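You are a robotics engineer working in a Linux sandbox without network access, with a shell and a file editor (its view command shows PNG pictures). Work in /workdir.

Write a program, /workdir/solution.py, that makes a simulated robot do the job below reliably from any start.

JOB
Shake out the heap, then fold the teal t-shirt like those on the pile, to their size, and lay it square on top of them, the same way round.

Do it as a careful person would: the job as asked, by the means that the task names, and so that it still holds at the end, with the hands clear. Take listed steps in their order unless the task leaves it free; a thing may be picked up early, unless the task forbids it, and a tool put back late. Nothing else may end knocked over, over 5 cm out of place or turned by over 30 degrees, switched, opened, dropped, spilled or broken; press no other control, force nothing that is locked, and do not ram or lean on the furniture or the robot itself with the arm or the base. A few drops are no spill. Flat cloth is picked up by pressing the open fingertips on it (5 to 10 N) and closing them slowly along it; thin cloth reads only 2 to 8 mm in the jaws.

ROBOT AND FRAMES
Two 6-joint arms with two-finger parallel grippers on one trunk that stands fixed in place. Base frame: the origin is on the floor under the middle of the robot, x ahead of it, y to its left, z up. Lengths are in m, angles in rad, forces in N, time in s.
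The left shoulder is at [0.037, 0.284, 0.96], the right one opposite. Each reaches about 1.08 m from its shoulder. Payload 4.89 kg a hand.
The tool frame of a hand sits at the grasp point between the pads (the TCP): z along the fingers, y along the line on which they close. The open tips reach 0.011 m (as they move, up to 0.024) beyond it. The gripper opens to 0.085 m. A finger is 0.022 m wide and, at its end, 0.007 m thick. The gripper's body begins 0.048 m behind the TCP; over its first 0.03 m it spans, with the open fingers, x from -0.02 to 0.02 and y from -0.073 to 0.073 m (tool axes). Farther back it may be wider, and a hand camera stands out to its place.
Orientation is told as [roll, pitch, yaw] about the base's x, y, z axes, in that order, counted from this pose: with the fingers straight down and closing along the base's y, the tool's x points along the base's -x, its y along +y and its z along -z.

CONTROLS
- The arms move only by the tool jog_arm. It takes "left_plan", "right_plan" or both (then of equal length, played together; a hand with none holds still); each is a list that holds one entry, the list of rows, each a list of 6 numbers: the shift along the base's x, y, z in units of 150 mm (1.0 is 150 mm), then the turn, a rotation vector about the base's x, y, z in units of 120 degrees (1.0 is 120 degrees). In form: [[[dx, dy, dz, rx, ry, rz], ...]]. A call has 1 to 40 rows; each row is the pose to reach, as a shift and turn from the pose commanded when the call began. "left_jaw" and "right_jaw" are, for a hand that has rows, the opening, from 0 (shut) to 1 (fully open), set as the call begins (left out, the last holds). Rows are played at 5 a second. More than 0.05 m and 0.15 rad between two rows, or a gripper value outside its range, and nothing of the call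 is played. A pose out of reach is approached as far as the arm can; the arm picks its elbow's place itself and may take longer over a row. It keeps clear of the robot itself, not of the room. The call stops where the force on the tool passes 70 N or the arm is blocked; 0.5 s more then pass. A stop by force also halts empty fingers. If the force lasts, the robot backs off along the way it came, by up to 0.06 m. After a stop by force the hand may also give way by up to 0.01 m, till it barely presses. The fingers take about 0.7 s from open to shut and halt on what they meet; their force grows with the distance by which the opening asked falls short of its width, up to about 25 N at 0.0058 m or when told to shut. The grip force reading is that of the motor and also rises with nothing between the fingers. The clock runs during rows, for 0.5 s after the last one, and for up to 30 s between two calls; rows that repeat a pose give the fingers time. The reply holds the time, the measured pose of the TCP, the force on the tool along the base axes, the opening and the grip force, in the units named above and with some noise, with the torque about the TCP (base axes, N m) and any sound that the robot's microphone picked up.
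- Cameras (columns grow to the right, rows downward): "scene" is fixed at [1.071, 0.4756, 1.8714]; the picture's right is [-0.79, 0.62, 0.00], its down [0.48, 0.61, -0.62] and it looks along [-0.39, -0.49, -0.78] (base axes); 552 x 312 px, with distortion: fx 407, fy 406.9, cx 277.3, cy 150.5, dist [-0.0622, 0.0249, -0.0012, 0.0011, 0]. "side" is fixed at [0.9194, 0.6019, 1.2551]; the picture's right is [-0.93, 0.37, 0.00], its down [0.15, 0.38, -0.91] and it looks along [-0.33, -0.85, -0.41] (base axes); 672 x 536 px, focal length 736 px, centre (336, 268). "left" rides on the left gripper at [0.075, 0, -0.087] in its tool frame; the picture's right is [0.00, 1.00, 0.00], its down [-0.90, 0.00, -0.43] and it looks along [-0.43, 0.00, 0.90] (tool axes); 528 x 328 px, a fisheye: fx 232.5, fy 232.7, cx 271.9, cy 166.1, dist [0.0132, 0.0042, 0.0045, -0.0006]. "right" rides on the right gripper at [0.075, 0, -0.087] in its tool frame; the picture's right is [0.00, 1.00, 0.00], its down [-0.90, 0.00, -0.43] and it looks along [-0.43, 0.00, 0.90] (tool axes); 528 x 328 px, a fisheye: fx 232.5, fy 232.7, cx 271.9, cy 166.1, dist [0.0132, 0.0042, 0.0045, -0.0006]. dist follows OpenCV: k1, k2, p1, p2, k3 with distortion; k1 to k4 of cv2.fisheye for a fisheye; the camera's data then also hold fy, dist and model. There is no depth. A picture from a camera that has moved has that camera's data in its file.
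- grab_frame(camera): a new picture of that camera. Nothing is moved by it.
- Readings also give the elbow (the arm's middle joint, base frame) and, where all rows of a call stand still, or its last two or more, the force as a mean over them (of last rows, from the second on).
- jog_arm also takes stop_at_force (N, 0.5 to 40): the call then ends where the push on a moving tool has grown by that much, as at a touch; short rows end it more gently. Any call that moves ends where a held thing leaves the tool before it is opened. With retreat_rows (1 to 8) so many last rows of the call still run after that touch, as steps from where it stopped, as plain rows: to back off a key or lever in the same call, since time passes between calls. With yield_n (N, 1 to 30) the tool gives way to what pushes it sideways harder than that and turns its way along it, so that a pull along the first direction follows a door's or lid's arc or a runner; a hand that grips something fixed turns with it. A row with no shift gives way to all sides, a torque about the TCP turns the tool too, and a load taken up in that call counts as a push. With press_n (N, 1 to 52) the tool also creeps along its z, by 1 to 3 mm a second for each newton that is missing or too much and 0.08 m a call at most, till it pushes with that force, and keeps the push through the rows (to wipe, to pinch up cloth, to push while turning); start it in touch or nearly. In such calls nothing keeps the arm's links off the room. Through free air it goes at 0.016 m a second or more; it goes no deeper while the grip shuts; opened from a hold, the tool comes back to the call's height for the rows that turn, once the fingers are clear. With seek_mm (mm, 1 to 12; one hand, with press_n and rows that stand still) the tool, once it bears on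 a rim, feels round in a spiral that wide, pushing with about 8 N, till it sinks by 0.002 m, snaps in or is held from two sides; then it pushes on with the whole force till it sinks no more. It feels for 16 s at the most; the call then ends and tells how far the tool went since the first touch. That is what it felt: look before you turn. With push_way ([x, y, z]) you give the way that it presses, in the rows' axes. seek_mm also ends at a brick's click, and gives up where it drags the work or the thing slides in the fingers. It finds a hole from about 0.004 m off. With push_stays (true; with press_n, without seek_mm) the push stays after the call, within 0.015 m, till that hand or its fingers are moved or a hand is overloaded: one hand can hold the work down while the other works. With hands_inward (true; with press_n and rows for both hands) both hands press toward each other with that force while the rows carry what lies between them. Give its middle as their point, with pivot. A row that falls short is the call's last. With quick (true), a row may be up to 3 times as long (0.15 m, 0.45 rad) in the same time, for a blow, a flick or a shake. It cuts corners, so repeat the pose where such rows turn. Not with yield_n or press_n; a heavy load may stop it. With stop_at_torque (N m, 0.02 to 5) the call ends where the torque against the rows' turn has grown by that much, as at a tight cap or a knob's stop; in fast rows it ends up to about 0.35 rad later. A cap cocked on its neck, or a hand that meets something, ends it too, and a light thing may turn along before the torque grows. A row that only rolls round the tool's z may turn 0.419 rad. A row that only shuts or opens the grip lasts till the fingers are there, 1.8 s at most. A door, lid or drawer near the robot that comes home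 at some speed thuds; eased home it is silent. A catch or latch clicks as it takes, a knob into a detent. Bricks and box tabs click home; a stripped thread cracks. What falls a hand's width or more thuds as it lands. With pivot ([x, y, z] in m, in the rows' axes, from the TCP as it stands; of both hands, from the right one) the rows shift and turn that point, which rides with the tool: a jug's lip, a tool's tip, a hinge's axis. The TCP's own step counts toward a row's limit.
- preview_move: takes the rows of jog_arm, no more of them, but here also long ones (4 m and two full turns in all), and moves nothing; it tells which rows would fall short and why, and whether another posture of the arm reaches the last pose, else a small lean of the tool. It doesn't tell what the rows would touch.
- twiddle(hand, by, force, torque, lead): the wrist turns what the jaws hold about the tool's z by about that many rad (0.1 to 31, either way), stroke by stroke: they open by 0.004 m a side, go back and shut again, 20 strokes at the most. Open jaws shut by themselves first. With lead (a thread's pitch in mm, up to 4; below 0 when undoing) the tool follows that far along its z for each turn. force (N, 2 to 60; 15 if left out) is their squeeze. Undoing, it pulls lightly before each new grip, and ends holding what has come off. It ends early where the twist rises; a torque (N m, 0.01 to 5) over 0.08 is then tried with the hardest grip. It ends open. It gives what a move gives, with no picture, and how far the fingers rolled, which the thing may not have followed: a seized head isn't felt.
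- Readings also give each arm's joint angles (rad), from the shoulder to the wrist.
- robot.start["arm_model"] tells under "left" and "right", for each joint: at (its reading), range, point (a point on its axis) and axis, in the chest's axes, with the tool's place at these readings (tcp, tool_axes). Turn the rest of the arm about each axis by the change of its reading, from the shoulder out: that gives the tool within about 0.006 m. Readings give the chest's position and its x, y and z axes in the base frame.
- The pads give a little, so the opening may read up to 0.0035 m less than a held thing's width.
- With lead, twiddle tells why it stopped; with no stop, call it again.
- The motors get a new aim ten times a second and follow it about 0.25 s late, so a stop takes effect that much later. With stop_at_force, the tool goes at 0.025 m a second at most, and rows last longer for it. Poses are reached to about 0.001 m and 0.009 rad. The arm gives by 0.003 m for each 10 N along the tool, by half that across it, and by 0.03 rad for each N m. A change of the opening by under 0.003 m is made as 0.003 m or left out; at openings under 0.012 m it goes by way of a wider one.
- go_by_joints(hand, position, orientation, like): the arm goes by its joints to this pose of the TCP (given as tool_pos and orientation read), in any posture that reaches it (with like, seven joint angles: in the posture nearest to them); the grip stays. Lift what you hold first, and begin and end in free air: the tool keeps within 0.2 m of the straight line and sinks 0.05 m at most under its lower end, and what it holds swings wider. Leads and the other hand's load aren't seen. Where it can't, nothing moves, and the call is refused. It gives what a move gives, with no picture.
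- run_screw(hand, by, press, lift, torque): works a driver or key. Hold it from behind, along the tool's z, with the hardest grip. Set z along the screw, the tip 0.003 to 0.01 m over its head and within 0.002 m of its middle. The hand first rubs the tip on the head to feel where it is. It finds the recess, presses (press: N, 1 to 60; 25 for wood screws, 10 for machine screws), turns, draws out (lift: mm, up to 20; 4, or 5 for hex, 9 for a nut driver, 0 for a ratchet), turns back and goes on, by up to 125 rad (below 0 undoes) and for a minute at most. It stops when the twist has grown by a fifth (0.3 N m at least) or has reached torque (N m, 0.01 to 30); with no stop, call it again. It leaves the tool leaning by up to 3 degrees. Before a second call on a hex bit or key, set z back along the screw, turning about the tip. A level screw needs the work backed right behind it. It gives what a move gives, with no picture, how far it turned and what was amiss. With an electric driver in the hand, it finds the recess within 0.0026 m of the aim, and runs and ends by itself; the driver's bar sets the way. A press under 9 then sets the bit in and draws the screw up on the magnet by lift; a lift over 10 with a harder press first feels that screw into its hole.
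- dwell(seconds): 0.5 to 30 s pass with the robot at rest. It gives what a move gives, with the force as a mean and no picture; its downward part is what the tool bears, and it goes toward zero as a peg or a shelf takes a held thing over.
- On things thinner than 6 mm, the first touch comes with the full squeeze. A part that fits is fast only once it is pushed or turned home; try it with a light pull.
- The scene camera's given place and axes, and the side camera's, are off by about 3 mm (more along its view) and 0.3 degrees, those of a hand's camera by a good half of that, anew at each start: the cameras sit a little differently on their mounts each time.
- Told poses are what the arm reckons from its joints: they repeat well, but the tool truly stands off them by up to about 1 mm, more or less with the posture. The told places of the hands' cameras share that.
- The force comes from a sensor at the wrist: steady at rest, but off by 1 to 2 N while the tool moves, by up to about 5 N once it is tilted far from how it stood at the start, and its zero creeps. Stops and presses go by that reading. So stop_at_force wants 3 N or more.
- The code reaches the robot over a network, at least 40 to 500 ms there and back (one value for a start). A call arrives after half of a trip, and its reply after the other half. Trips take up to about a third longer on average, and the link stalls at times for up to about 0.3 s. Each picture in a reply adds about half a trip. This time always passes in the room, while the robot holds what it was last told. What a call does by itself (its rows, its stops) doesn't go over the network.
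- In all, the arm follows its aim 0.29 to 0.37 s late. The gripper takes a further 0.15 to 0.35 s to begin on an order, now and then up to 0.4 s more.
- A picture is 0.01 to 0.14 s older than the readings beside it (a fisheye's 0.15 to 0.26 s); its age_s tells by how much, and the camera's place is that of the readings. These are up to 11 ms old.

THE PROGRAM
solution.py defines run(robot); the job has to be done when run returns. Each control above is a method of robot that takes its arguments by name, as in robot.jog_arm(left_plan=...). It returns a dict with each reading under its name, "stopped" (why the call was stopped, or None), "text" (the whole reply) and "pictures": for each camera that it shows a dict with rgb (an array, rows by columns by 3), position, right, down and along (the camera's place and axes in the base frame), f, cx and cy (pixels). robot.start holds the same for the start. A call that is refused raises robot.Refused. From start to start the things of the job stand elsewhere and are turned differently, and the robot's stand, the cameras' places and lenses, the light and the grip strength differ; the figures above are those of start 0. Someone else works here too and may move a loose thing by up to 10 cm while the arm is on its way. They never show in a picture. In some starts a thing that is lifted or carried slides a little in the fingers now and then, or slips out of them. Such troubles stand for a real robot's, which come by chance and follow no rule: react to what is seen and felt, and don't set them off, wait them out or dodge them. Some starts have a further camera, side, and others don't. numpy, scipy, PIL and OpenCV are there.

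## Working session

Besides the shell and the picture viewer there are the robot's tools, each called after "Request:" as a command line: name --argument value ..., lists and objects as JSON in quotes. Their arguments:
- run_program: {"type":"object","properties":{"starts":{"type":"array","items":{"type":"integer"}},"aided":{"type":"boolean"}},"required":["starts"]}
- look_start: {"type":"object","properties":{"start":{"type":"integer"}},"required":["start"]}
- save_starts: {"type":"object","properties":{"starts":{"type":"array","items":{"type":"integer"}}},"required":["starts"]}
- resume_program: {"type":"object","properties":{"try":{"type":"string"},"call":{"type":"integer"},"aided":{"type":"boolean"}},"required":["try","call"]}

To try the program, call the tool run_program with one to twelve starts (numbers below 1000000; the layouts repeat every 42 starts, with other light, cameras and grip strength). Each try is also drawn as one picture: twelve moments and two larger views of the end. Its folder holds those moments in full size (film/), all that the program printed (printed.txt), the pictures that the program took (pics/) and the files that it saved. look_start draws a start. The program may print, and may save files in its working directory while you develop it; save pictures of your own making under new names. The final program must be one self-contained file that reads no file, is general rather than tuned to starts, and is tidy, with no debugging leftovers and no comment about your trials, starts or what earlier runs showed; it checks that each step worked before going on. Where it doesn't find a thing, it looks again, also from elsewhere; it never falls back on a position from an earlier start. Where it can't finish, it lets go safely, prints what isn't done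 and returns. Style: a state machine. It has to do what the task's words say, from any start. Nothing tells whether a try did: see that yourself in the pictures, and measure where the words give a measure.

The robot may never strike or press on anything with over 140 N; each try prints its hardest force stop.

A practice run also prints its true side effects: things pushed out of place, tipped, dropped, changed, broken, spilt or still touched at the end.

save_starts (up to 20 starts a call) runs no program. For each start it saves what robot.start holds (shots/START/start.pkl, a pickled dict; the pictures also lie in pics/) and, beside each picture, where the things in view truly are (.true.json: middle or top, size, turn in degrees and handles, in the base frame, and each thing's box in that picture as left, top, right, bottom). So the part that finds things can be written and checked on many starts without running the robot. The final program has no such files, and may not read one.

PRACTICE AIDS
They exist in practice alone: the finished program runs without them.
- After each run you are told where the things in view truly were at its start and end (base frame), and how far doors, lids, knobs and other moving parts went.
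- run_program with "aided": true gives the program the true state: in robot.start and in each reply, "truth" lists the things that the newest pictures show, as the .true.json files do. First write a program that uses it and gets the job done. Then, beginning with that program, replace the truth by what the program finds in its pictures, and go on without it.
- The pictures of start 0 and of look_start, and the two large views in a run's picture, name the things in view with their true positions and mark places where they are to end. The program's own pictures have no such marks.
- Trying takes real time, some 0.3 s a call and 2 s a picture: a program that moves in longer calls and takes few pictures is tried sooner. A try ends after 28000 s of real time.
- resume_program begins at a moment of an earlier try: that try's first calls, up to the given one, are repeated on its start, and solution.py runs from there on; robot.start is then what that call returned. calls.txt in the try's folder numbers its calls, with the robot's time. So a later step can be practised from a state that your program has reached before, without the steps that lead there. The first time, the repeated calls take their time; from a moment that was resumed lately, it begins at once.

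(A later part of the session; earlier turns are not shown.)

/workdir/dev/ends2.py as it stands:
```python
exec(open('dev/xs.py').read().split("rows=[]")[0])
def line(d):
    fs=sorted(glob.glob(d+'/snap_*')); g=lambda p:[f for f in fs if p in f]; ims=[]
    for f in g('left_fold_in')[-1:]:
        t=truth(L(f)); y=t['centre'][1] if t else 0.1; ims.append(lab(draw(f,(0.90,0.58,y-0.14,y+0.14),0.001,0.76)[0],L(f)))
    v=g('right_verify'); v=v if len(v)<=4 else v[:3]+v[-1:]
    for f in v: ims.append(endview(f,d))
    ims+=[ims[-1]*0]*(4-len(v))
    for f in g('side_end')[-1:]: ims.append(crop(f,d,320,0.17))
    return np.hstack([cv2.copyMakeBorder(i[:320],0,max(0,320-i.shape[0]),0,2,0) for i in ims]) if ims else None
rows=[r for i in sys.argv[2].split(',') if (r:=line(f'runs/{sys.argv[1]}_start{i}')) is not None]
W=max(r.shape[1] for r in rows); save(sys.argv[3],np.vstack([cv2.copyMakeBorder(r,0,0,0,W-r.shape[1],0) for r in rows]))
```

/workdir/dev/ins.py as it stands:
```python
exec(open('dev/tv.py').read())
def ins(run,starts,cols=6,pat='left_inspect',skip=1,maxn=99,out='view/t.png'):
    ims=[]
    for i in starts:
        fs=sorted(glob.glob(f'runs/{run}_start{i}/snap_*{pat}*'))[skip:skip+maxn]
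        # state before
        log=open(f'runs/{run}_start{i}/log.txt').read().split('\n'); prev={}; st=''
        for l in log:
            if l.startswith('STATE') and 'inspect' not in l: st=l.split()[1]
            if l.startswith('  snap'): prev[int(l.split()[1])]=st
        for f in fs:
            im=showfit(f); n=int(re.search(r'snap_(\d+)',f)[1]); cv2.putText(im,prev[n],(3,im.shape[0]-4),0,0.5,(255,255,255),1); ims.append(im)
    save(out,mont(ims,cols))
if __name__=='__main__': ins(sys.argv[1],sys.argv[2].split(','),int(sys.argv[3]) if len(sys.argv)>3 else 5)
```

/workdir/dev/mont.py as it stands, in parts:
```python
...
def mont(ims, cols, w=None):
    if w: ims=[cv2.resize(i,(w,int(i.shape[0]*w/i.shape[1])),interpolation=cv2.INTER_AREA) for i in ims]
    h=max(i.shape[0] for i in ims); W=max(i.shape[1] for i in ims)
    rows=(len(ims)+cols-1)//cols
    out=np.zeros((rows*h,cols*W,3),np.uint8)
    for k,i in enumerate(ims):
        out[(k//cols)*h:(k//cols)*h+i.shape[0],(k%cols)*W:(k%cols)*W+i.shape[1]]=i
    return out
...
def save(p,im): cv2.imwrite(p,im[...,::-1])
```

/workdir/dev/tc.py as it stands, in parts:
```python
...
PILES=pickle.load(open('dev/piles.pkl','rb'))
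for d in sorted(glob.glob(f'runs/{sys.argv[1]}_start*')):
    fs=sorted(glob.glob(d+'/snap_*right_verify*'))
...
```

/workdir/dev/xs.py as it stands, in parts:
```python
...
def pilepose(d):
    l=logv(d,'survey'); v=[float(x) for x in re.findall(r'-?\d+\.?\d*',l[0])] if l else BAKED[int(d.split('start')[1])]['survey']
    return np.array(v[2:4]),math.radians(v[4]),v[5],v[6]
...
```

```bash
cd /workdir; python3 - <<'E'
import pickle,glob
for f in sorted(glob.glob('/workdir/runs/015_start83/snap_*'))[:60]:
    p=pickle.load(open(f,'rb'))
    o=[x for x in p['truth'] or [] if 'teal' not in x['name'] and 'towel' not in x['name']]
    if o: print(f.split('snap_')[1],round(p['t']),[(x['name'][7:13],x['centre'],[v for k,v in x.items() if 'turn' in k or 'yaw' in k]) for x in o])
E
grep -n 'take_off' -A14 runs/015_start83/log.txt | cut -c1-220 | head -40
```

```text
023_left_place.pkl 254 [('orange', [0.889, -0.318, 0.771], [-87.0]), ('blue t', [0.9, -0.312, 0.75], [-89.0])]
024_side_over.pkl 254 [('orange', [0.889, -0.318, 0.771], [-87.0]), ('blue t', [0.9, -0.312, 0.75], [-89.0])]
025_side_laid.pkl 258 [('orange', [0.889, -0.318, 0.771], [-87.0]), ('blue t', [0.9, -0.312, 0.75], [-89.0])]
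255:STATE take_off 336.2
256-  #175 t=340.1 real=2409 n=14 right_jaw r:[ 0.876 -0.324  0.795] w=40.0 F=[-0.9, -0.3, 0.7]  
257-  #176 t=341.4 real=2421 n=3 press_n r:[ 0.877 -0.324  0.792] w=40.4 F=[-0.7, 0.0, 2.4]  
258-  #177 t=347.1 real=2479 n=1 press_n right_jaw r:[ 0.877 -0.324  0.791] w=4.0 F=[-0.7, -0.1, 3.9]  
259-STATE put_down 347.1
260-  #178 t=354.4 real=2538 n=33 left_jaw r:[0.797 0.015 0.799] w=3.6 F=[0.0, -0.3, 0.3] l:[0.619 0.392 1.116] w=45.2 F=[0.8, 0.1, 0.6]  
261-  #179 t=355.9 real=2548 n=1 left_jaw right_jaw l:[0.619 0.392 1.116] w=45.2 F=[0.8, 0.3, 0.2] r:[0.797 0.015 0.799] w=45.2 F=[0.0, -0.6, 0.1]  
262-STATE inspect 355.9
263-  #180 t=358.6 real=2560 n=10 left_jaw right_jaw l:[0.698 0.27  1.196] w=60.4 F=[0.5, 0.5, 0.7] r:[ 0.699 -0.02   1.199] w=60.4 F=[-1.0, 0.5, 0.5]  
264-  snap 40 left  [[0.816, 0.157, 0.742], [0.755, 0.114, 0.742], [0.831, -0.015, 0.758], [0.824, 0.084, 0.753]] [0.771, -0.003, 0.744] 0.22 0.822
265-  snap 41 right  [[0.816, 0.157, 0.742], [0.755, 0.114, 0.742], [0.831, -0.015, 0.758], [0.824, 0.084, 0.753]] [0.771, -0.003, 0.744] 0.22 0.822
266-inspect 0.125 0.029 38.84 []
267-STATE string_out 358.6
268-  #183 t=362.2 real=2569 n=13 left_jaw l:[ 0.749 -0.039  0.744] w=40.4 F=[0.3, 0.2, 7.4] r:[ 0.62  -0.309  1.119] w=60.4 F=[-0.1, -0.1, -0.3]  
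269-  #184 t=363.5 real=2576 n=3 press_n l:[ 0.749 -0.039  0.744] w=40.4 F=[0.8, -0.1, 6.5]  
```

View /workdir/view/t.png

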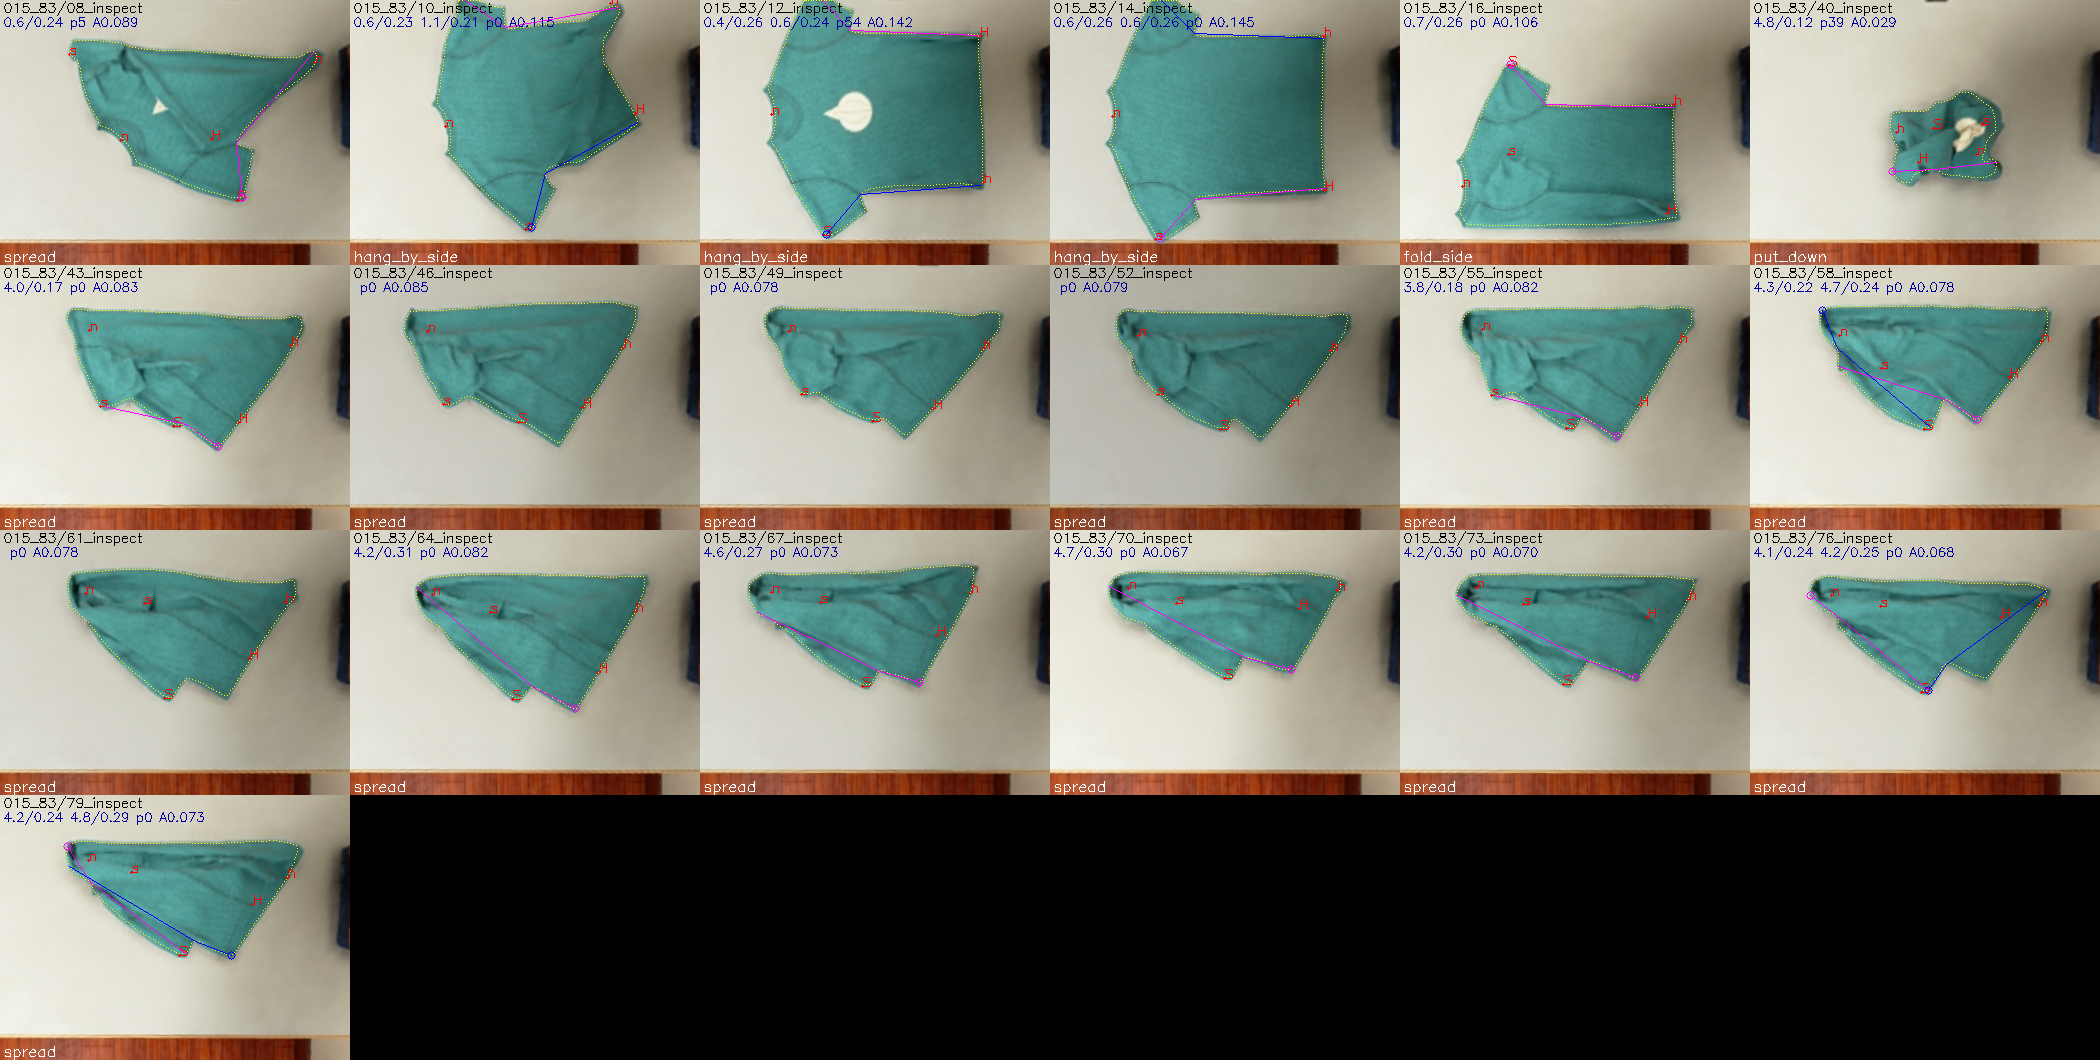

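```bash
cd /workdir; ls runs/015_start83/film runs/015_start83/pics | head -40; grep -n 'STATE tidy 266' -A16 runs/015_start83/log.txt | cut -c1-170; cat dev/xs.py; python3 dev/ends2.py 015 83,44,46,49,55,58 view/t.png
```

```text
runs/015_start83/film:
00_0s.png
01_38s.png
02_82s.png
03_109s.png
04_159s.png
05_230s.png
06_318s.png
07_446s.png
08_616s.png
09_721s.png
10_848s.png
11_979s.png

runs/015_start83/pics:
000_left.json
000_left.png
000_right.json
000_right.png
000_scene.json
000_scene.png
000_side.json
000_side.png
002_left.json
002_left.png
003_right.json
003_right.png
014_right.json
014_right.png
022_left.json
022_left.png
023_right.json
023_right.png
033_right.json
033_right.png
044_right.json
044_right.png
059_left.json
059_left.png
060_right.json
170:STATE tidy 266.4
171-tug [-0.068  0.031] [-0.02   0.019] True
172-  #122 t=269.4 real=2017 n=10 right_jaw r:[ 0.813 -0.297  0.848] w=0.0 F=[-1.0, -0.8, -0.7]  
173-  #123 t=270.7 real=2024 n=3 r:[ 0.814 -0.297  0.791] w=0.0 F=[-1.0, -0.7, 6.4]  
174-  #124 t=272.1 real=2039 n=3 press_n push_way r:[ 0.814 -0.297  0.792] w=0.0 F=[-0.9, 0.1, 3.9]  
175-  #125 t=273.6 real=2063 n=4 press_n push_way r:[ 0.792 -0.279  0.791] w=0.0 F=[1.5, -1.9, 2.4]  
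176-  #126 t=274.6 real=2075 n=2 r:[ 0.792 -0.28   0.849] w=0.0 F=[-0.5, -0.1, -1.3]  
177-tug [-0.067 -0.059] [-0.022  0.   ] True
178-  #127 t=276.5 real=2078 n=6 right_jaw r:[ 0.822 -0.386  0.853] w=0.0 F=[-0.5, -0.1, -0.7]  
179-  #128 t=277.8 real=2085 n=3 r:[ 0.823 -0.386  0.794] w=0.0 F=[-0.6, -0.8, 1.9]  
180-  #129 t=279.1 real=2097 n=3 press_n push_way r:[ 0.822 -0.386  0.792] w=0.0 F=[-0.7, -0.1, 2.2]  
181-  #130 t=280.4 real=2113 n=3 press_n push_way r:[ 0.801 -0.387  0.791] w=0.0 F=[0.6, 0.3, 1.2]  
182-  #131 t=281.5 real=2124 n=2 r:[ 0.8   -0.387  0.851] w=0.0 F=[-0.7, -0.3, -0.3]  
183-STATE verify 281.5
184-  #132 t=284.0 real=2127 n=9 right_jaw r:[ 0.804 -0.321  1.2  ] w=60.4 F=[-1.3, -0.4, -0.1]  
185-  snap 28 right  [[0.964, -0.294, 0.795], [0.955, -0.387, 0.785], [0.893, -0.266, 0.807], [0.885, -0.375, 0.792]] [0.977, -0.339, 0.794] 0.25 0.819
186-  snap 29 side end [[0.964, -0.294, 0.795], [0.955, -0.387, 0.785], [0.893, -0.266, 0.807], [0.885, -0.375, 0.792]] [0.977, -0.339, 0.794] 0.25 0.819
exec(open('dev/stages.py').read().split("if __name__")[0]); exec(open('dev/baked.py').read())
def pilepose(d):
    l=logv(d,'survey'); v=[float(x) for x in re.findall(r'-?\d+\.?\d*',l[0])] if l else BAKED[int(d.split('start')[1])]['survey']
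    return np.array(v[2:4]),math.radians(v[4]),v[5],v[6]
def crop(f,d,size=320,w=0.30):
    P=L(f); c=pilepose(d)[0]; r=np.r_[c,0.87]-np.array(P['position']); z=r@P['along']
    u,v=P['f']*(r@P['right'])/z+P['cx'],P['f']*(r@P['down'])/z+P['cy']; k=size/2/(P['f']*w/z)
    im=cv2.warpAffine(P['rgb'],np.array([[k,0,size/2-k*u],[0,k,size/2-k*v]]),(size,size),flags=cv2.INTER_CUBIC)
    cv2.putText(im,re.sub(r'runs/|start|/snap_\d+|side|.pkl','',f),(3,12),0,0.45,(0,0,0),1); return lab(im,P)
rows=[]
for d in [x for a in sys.argv[1:] for x in sorted(glob.glob(f'runs/{a}*'),key=lambda s:(len(s),s))]:
    ims=[]
    for f in sorted(glob.glob(d+'/snap_*')):
        if '_side_' in f and 'fold_side' not in f and 'hang_by' not in f: ims.append(crop(f,d))
        elif 'right_verify' in f: ims.append(endview(f,d))
    if ims: rows.append(np.hstack([cv2.copyMakeBorder(i[:320],0,max(0,320-i.shape[0]),0,2,0) for i in ims]))
W=max(r.shape[1] for r in rows); save('view/t.png',np.vstack([cv2.copyMakeBorder(r,0,0,0,W-r.shape[1],0) for r in rows]))
```

View /workdir/view/t.png

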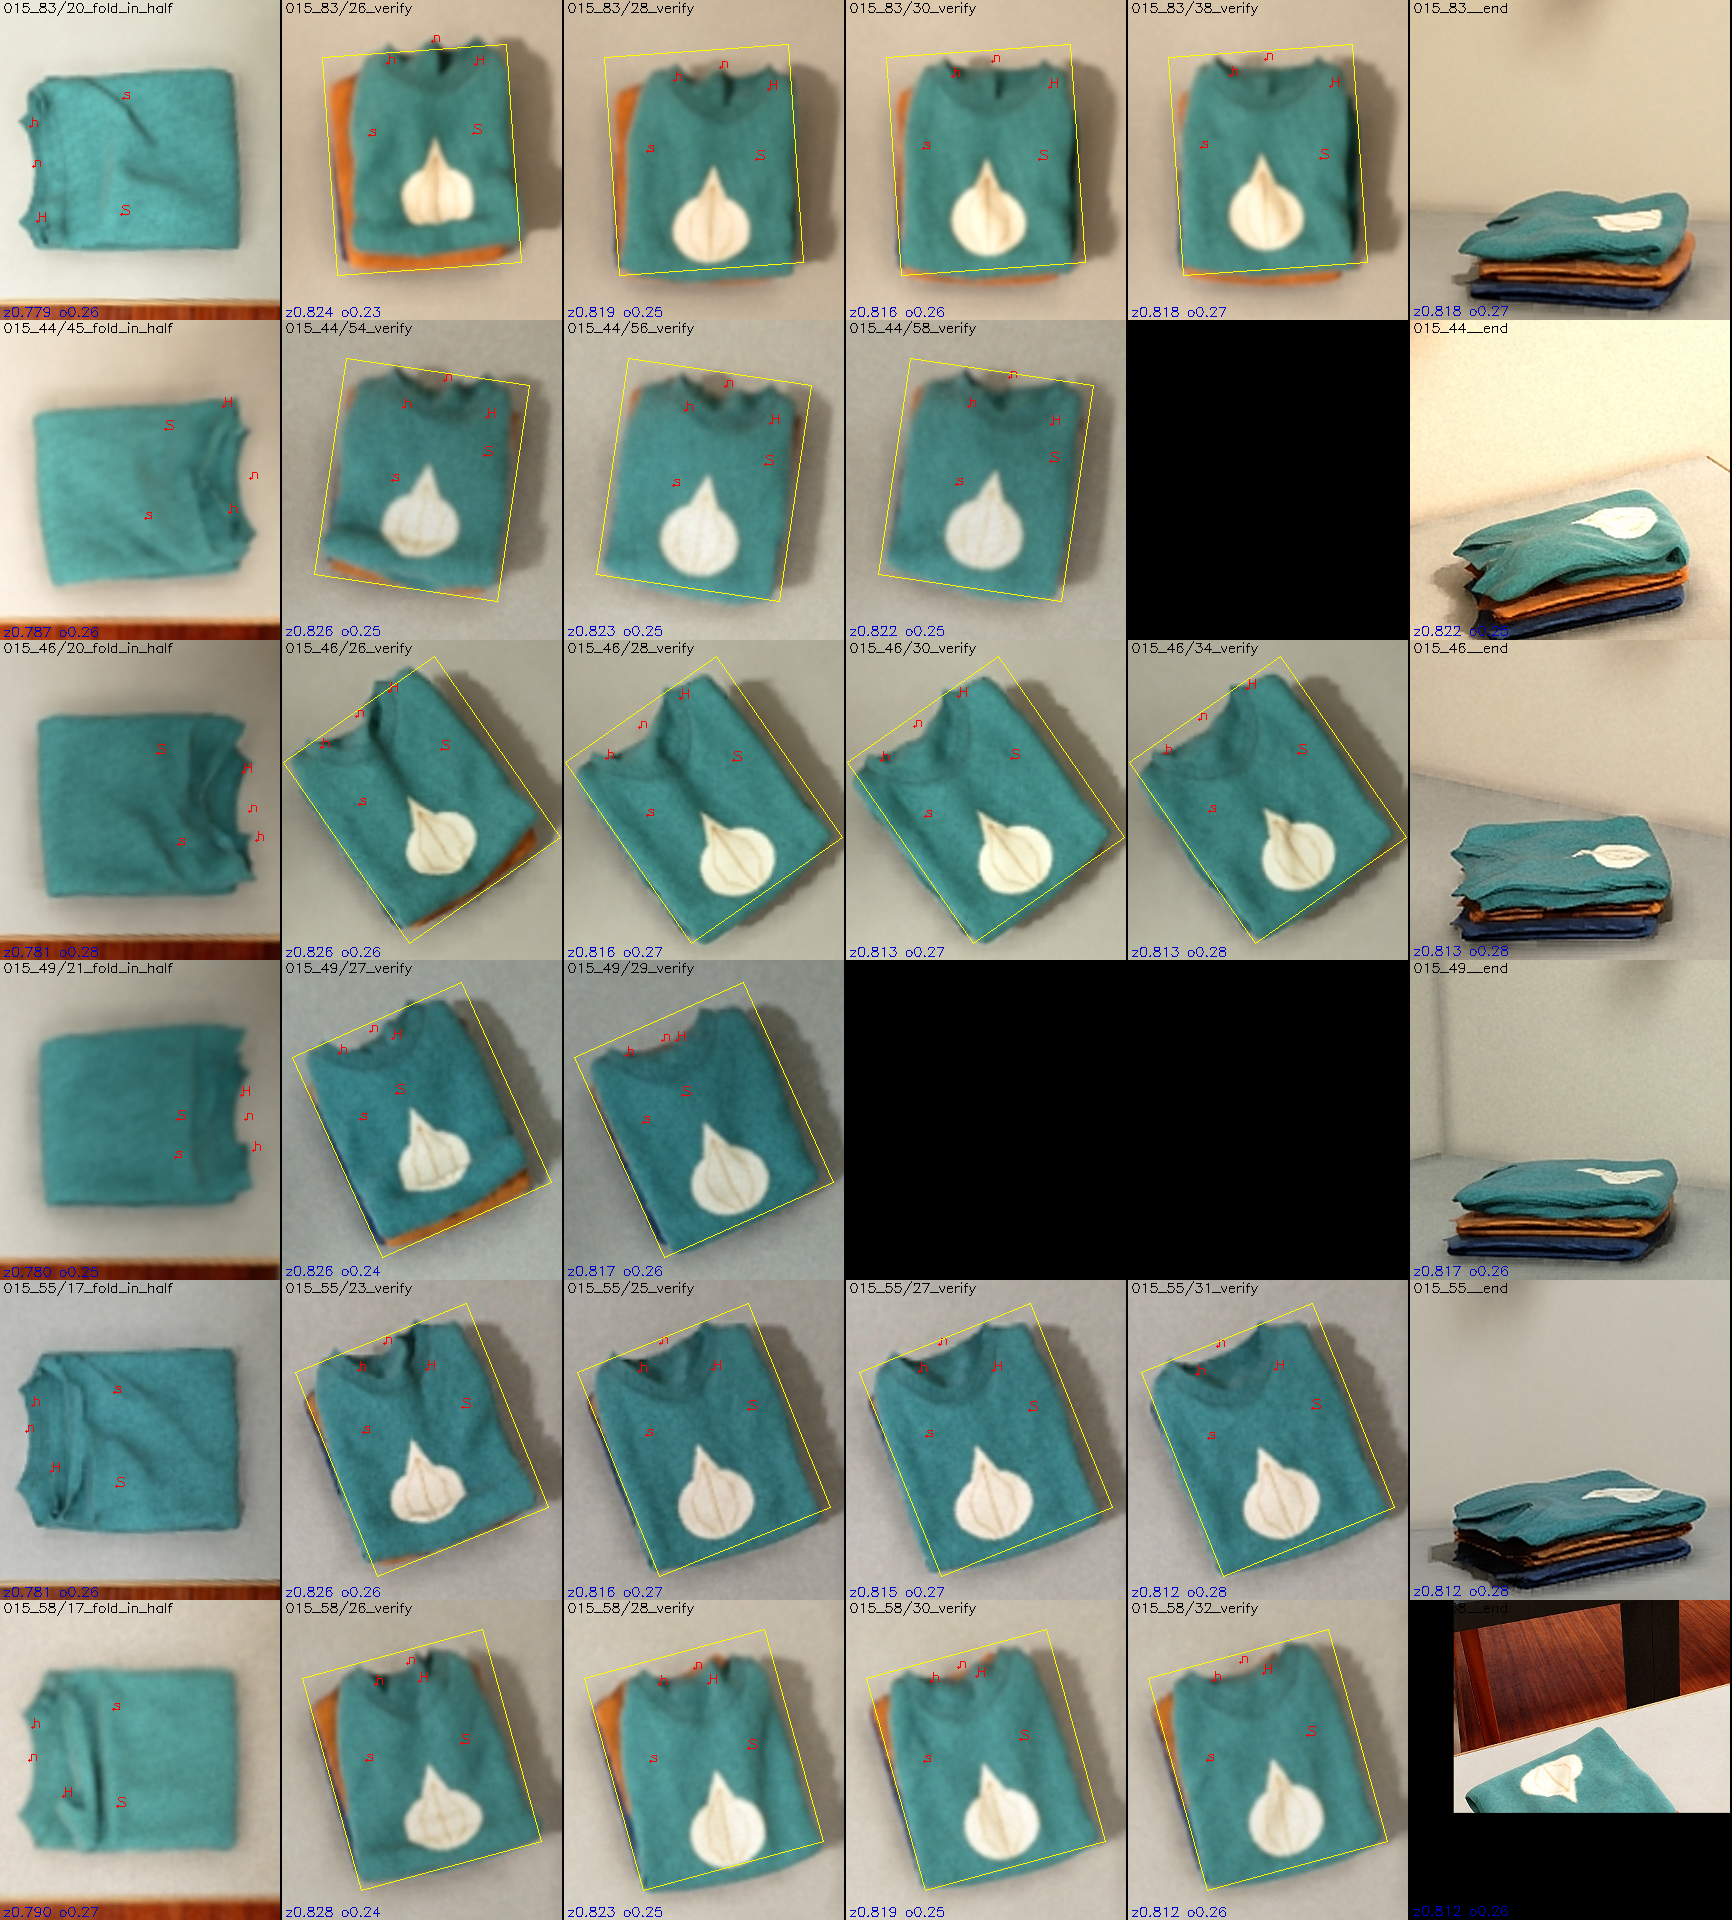

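```bash
cd /workdir; cat > dev/pd.py <<'E'
exec(open('dev/xs.py').read().split("rows=[]")[0])
import json
ims=[]
for d in sorted(glob.glob(f'runs/{sys.argv[1]}_start*'),key=lambda s:(len(s),s)):
    J=json.load(open(d+'/pics/000_scene.json')); a=cv2.imread(d+'/pics/000_scene.png'); b=cv2.imread(sorted(glob.glob(d+'/film/*'))[-1])
    if a.shape!=b.shape: b=cv2.resize(b,a.shape[1::-1])
    c=pilepose(d)[0]; r=np.r_[c,0.77]-np.array(J['position']); z=r@J['along']
    u,v=J['f']*(r@J['right'])/z+J['cx'],J['f']*(r@J['down'])/z+J['cy']; size=300; k=size/2/(J['f']*0.19/z)
    M=np.array([[k,0,size/2-k*u],[0,k,size/2-k*v]]); a,b=(cv2.warpAffine(x,M,(size,size),flags=cv2.INTER_CUBIC) for x in (a,b))
    hsv=cv2.cvtColor(a,cv2.COLOR_BGR2HSV); m=((hsv[...,1]>130)&(hsv[...,0]<25)&(hsv[...,2]>90))|((hsv[...,1]>70)&(hsv[...,0]>100)&(hsv[...,0]<135))
    m=cv2.morphologyEx(m.astype(np.uint8),cv2.MORPH_CLOSE,np.ones((9,9)))
    cs=cv2.findContours(m,cv2.RETR_EXTERNAL,cv2.CHAIN_APPROX_NONE)[0]; b=cv2.convertScaleAbs(b,alpha=1.25); cv2.drawContours(b,cs,-1,(0,255,255),1); cv2.putText(b,d[5:],(3,14),0,0.5,(0,0,0),1); ims.append(b[...,::-1])
save('view/t.png',mont(ims,6))
E
python3 dev/pd.py 015; for d in runs/015_*; do echo $d $(grep -E '^  snap.* right' $d/log.txt | tail -2 | awk '{print $NF}') $(ls $d | grep -c _pat); done
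```

```text
runs/015_start44 0.822 0.818 1
runs/015_start46 0.814 0.813 0
runs/015_start49 0.817 0.815 1
runs/015_start55 0.812 0.814 1
runs/015_start58 0.812 0.812 1
runs/015_start59 0.82 0.819 0
runs/015_start62 0.815 0.813 1
runs/015_start67 0.832 0.826 0
runs/015_start75 0.818 0.818 1
runs/015_start81 0.815 0.815 0
runs/015_start82 0.815 0.816 0
runs/015_start83 0.782 0.822 0
```

View /workdir/view/t.png

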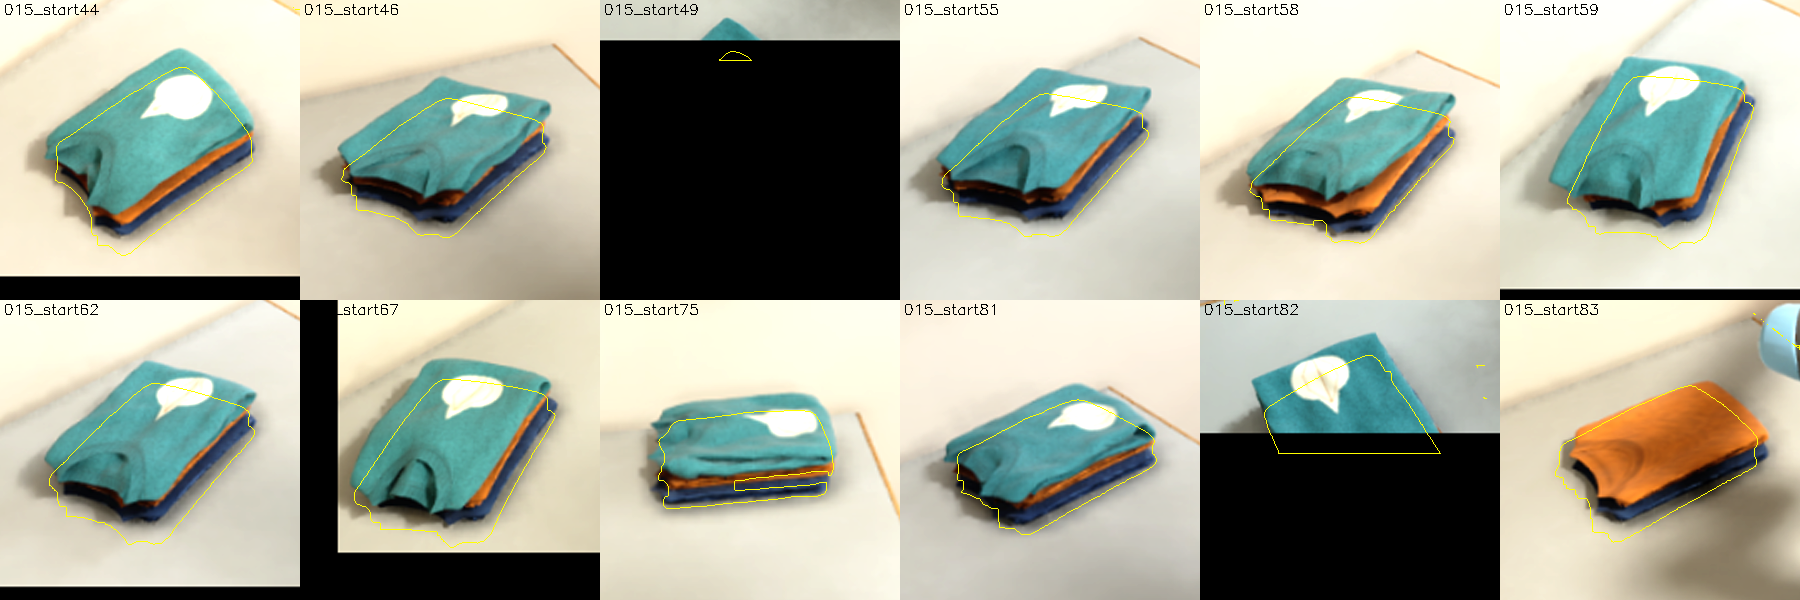

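```bash
cd /workdir; sed -i "s|a=cv2.imread(d+'/pics/000_scene.png'); b=|a0=cv2.imread(d+'/pics/000_scene.png'); a=cv2.imread(sorted(glob.glob(d+'/film/*'))[0]); b=|; s|    if a.shape!=b.shape.*|    print(a0.shape,a.shape,end=';'); a,b=(cv2.resize(x,a0.shape[1::-1]) for x in (a,b))|; s|m=((hsv\[...,1\]>130)&(hsv\[...,0\]<25)&(hsv\[...,2\]>90))|m=((hsv[...,1]>150)\&(hsv[...,0]<20)\&(hsv[...,2]>150))\|(hsv[...,2]<75)|; s/size=300/size=330/" dev/pd.py; python3 dev/pd.py 015
```

```text
(312, 552, 3) (400, 640, 3);(312, 552, 3) (400, 640, 3);(312, 552, 3) (400, 640, 3);(312, 552, 3) (400, 640, 3);(312, 552, 3) (400, 640, 3);(312, 552, 3) (400, 640, 3);(312, 552, 3) (400, 640, 3);(312, 552, 3) (400, 640, 3);(312, 552, 3) (400, 640, 3);(312, 552, 3) (400, 640, 3);(312, 552, 3) (400, 640, 3);(312, 552, 3) (400, 640, 3);
```

View /workdir/view/t.png

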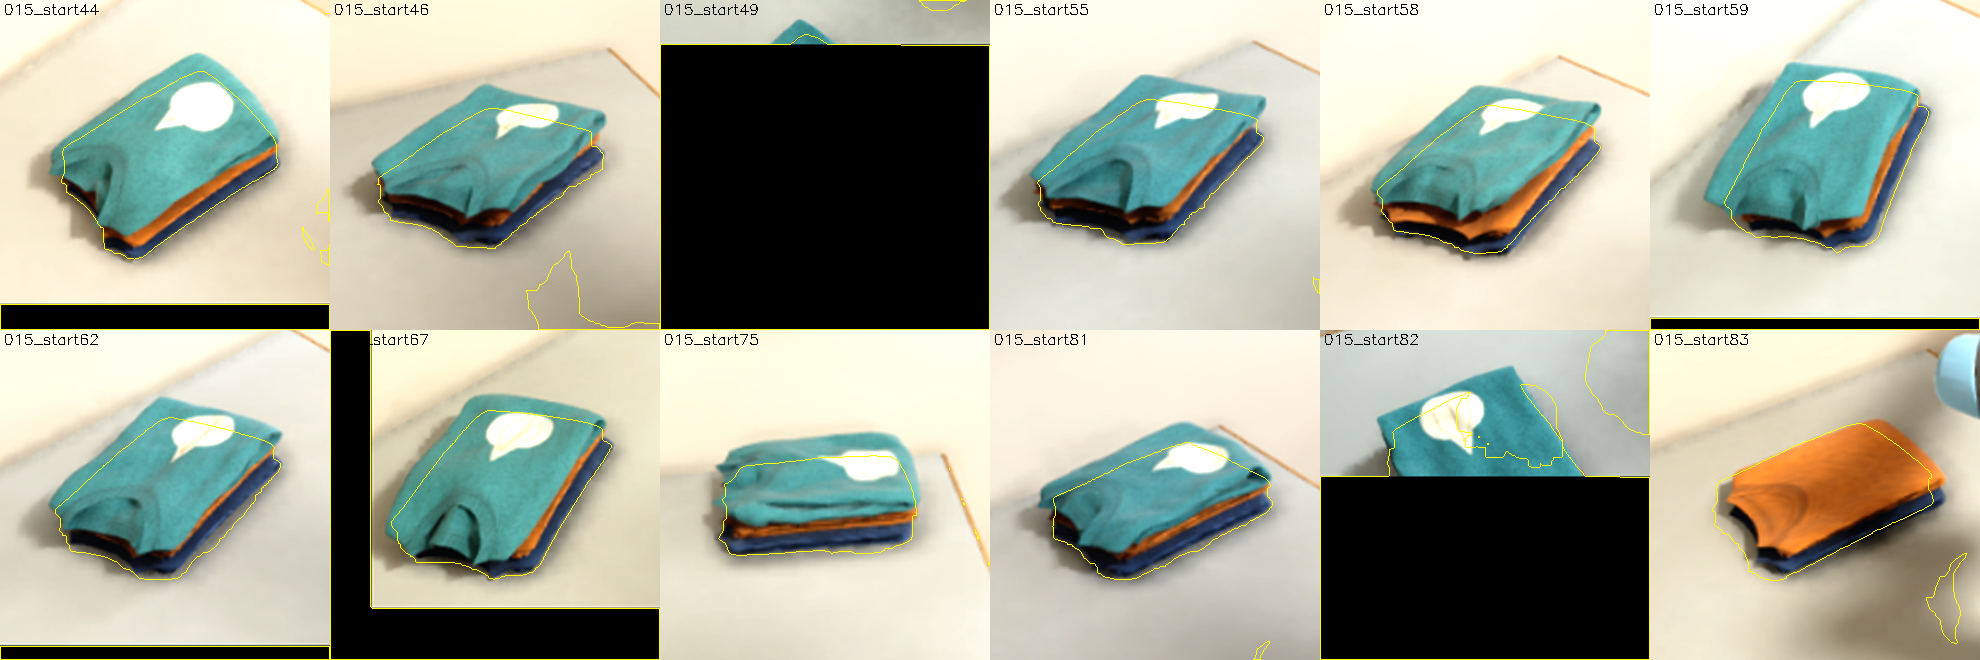

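```bash
cd /workdir; python3 dev/ins.py 015 44,82 6; grep -E '^(flat\?|inspect|hung|line|STATE hang|half)' runs/015_start44/log.txt | cut -c1-120 | tr '\n' ';' | sed 's/STATE hang_by_side/\nHS/g'; echo; grep -B12 SETBACK runs/015_start59/log.txt | cut -c1-200
```

```text
inspect 0.079 0.027 10.64 [];line [0.738 0.119] [-0.332 -0.943] 0.407;hung 0.403 0.463;inspect 0.077 0.092 0.0 [1.335 0.207];line [0.804 0.051] [-0.31  -0.951] 0.469;hung 0.466 0.509;inspect 0.077 0.096 5.6 [0.822 0.225];
HS 137.2;hung 0.301 0.333;inspect 0.125 0.114 0.0 [0.955 0.21  2.139 0.164];half folded? len neck armpit hem size [0.072 0.16  0.309 0.283 0.405];
HS 165.9;hung 0.294 0.318;inspect 0.125 0.129 0.0 [1.296 0.22  1.589 0.19 ];half folded? len neck armpit hem size [0.186 0.145 0.309 0.286 0.402];
HS 194.6;hung 0.308 0.333;inspect 0.125 0.122 0.0 [1.271 0.224 2.934 0.152];half folded? len neck armpit hem size [0.153 0.051 0.257 0.298 0.39 ];
HS 222.8;hung 0.32 0.333;inspect 0.125 0.126 0.0 [1.425 0.238 2.759 0.153];half folded? len neck armpit hem size [0.129 0.049 0.255 0.291 0.404];line [0.846 0.052] [ 0.041 -0.999] 0.47;hung 0.465 0.525;inspect 0.079 0.101 5.0 [1.648 0.222];
HS 305.0;hung 0.299 0.333;inspect 0.125 0.119 0.0 [2.849 0.231];line [0.899 0.055] [ 0.182 -0.983] 0.475;hung 0.471 0.516;inspect 0.077 0.098 4.08 [1.363 0.222];
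HS 382.5;hung 0.302 0.333;inspect 0.125 0.131 0.0 [1.405 0.221 1.637 0.245];flat? [ 0.398 -0.993  0.226  0.146  0.175  0.238  0.252];
HS 412.0;hung 0.301 0.333;inspect 0.125 0.142 49.68 [1.058 0.22  1.336 0.223];
HS 439.7;hung 0.303 0.333;inspect 0.125 0.137 0.0 [1.241 0.226 2.765 0.212];half folded? len neck armpit hem size [0.219 0.162 0.321 0.298 0.424];
HS 466.7;hung 0.307 0.333;inspect 0.125 0.142 50.56 [0.813 0.225 1.501 0.22 ];line [0.801 0.062] [ 0.099 -0.995] 0.458;hung 0.454 0.482;inspect 0.079 0.111 12.36 [1.284 0.252 1.912 0.229];
HS 542.7;hung 0.332 0.327;inspect 0.079 0.145 0.0 [0.706 0.234 0.871 0.248];flat? [ 0.411 -0.998  0.297  0.169  0.16   0.25   0.248];inspect 0.079 0.109 0.0 [0.626 0.249];half folded? len neck armpit hem size [0.408 0.094 0.25  0.231 0.432];
  #22 t=46.3 real=162 n=1 press_n left_jaw l:[0.722 0.038 0.748] w=4.0 F=[0.4, -1.3, 5.6]  
  #23 t=49.9 real=207 n=14 l:[0.791 0.    1.338] w=3.2 F=[1.1, -0.2, -0.7] r:[ 0.62  -0.33   1.119] w=60.0 F=[-0.3, 0.0, 0.0]  
  #24 t=52.9 real=235 n=8 quick l:[0.791 0.    1.339] w=3.2 F=[1.1, 0.2, -1.4]  
  #25 t=59.3 real=301 n=28 right_jaw l:[0.811 0.521 0.789] w=2.9 F=[0.0, -1.3, 0.3] r:[ 0.702 -0.03   1.2  ] w=60.0 F=[-0.4, 0.0, 0.3]  
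  snap 7 right  [[0.78, 0.355, 0.741], [0.729, 0.126, 0.744], [0.754, 0.146, 0.741], [0.805, 0.507, 0.741]] [0.826, 0.346, 0.747] 0.34 0.793
line [0.735 0.127] [-0.431 -0.902] 0.401
STATE spread 59.3
  #27 t=62.5 real=336 n=11 right_jaw r:[0.737 0.132 0.745] w=40.5 F=[-0.3, 0.5, 1.2]  
  #28 t=64.0 real=353 n=3 press_n r:[0.738 0.132 0.743] w=40.5 F=[-0.4, -0.2, 4.3]  
  #29 t=65.5 real=371 n=1 press_n right_jaw r:[0.738 0.133 0.745] w=2.9 F=[0.2, 1.5, 5.9]  
  #30 t=69.0 real=406 n=13 l:[0.501 0.237 1.098] w=2.9 F=[0.0, -1.4, -0.5] r:[ 0.501 -0.157  1.098] w=2.9 F=[-0.3, 0.4, 0.1]  
  #31 t=71.0 real=430 n=9 stop_at_force l:[0.501 0.263 1.099] w=0.0 F=[-0.3, -0.4, 0.3] r:[ 0.501 -0.185  1.098] w=2.9 F=[0.2, 0.0, -0.1]  STOP stopped in row 8 (left hand): the held thing left the to
SETBACK the shirt left the fingers
```

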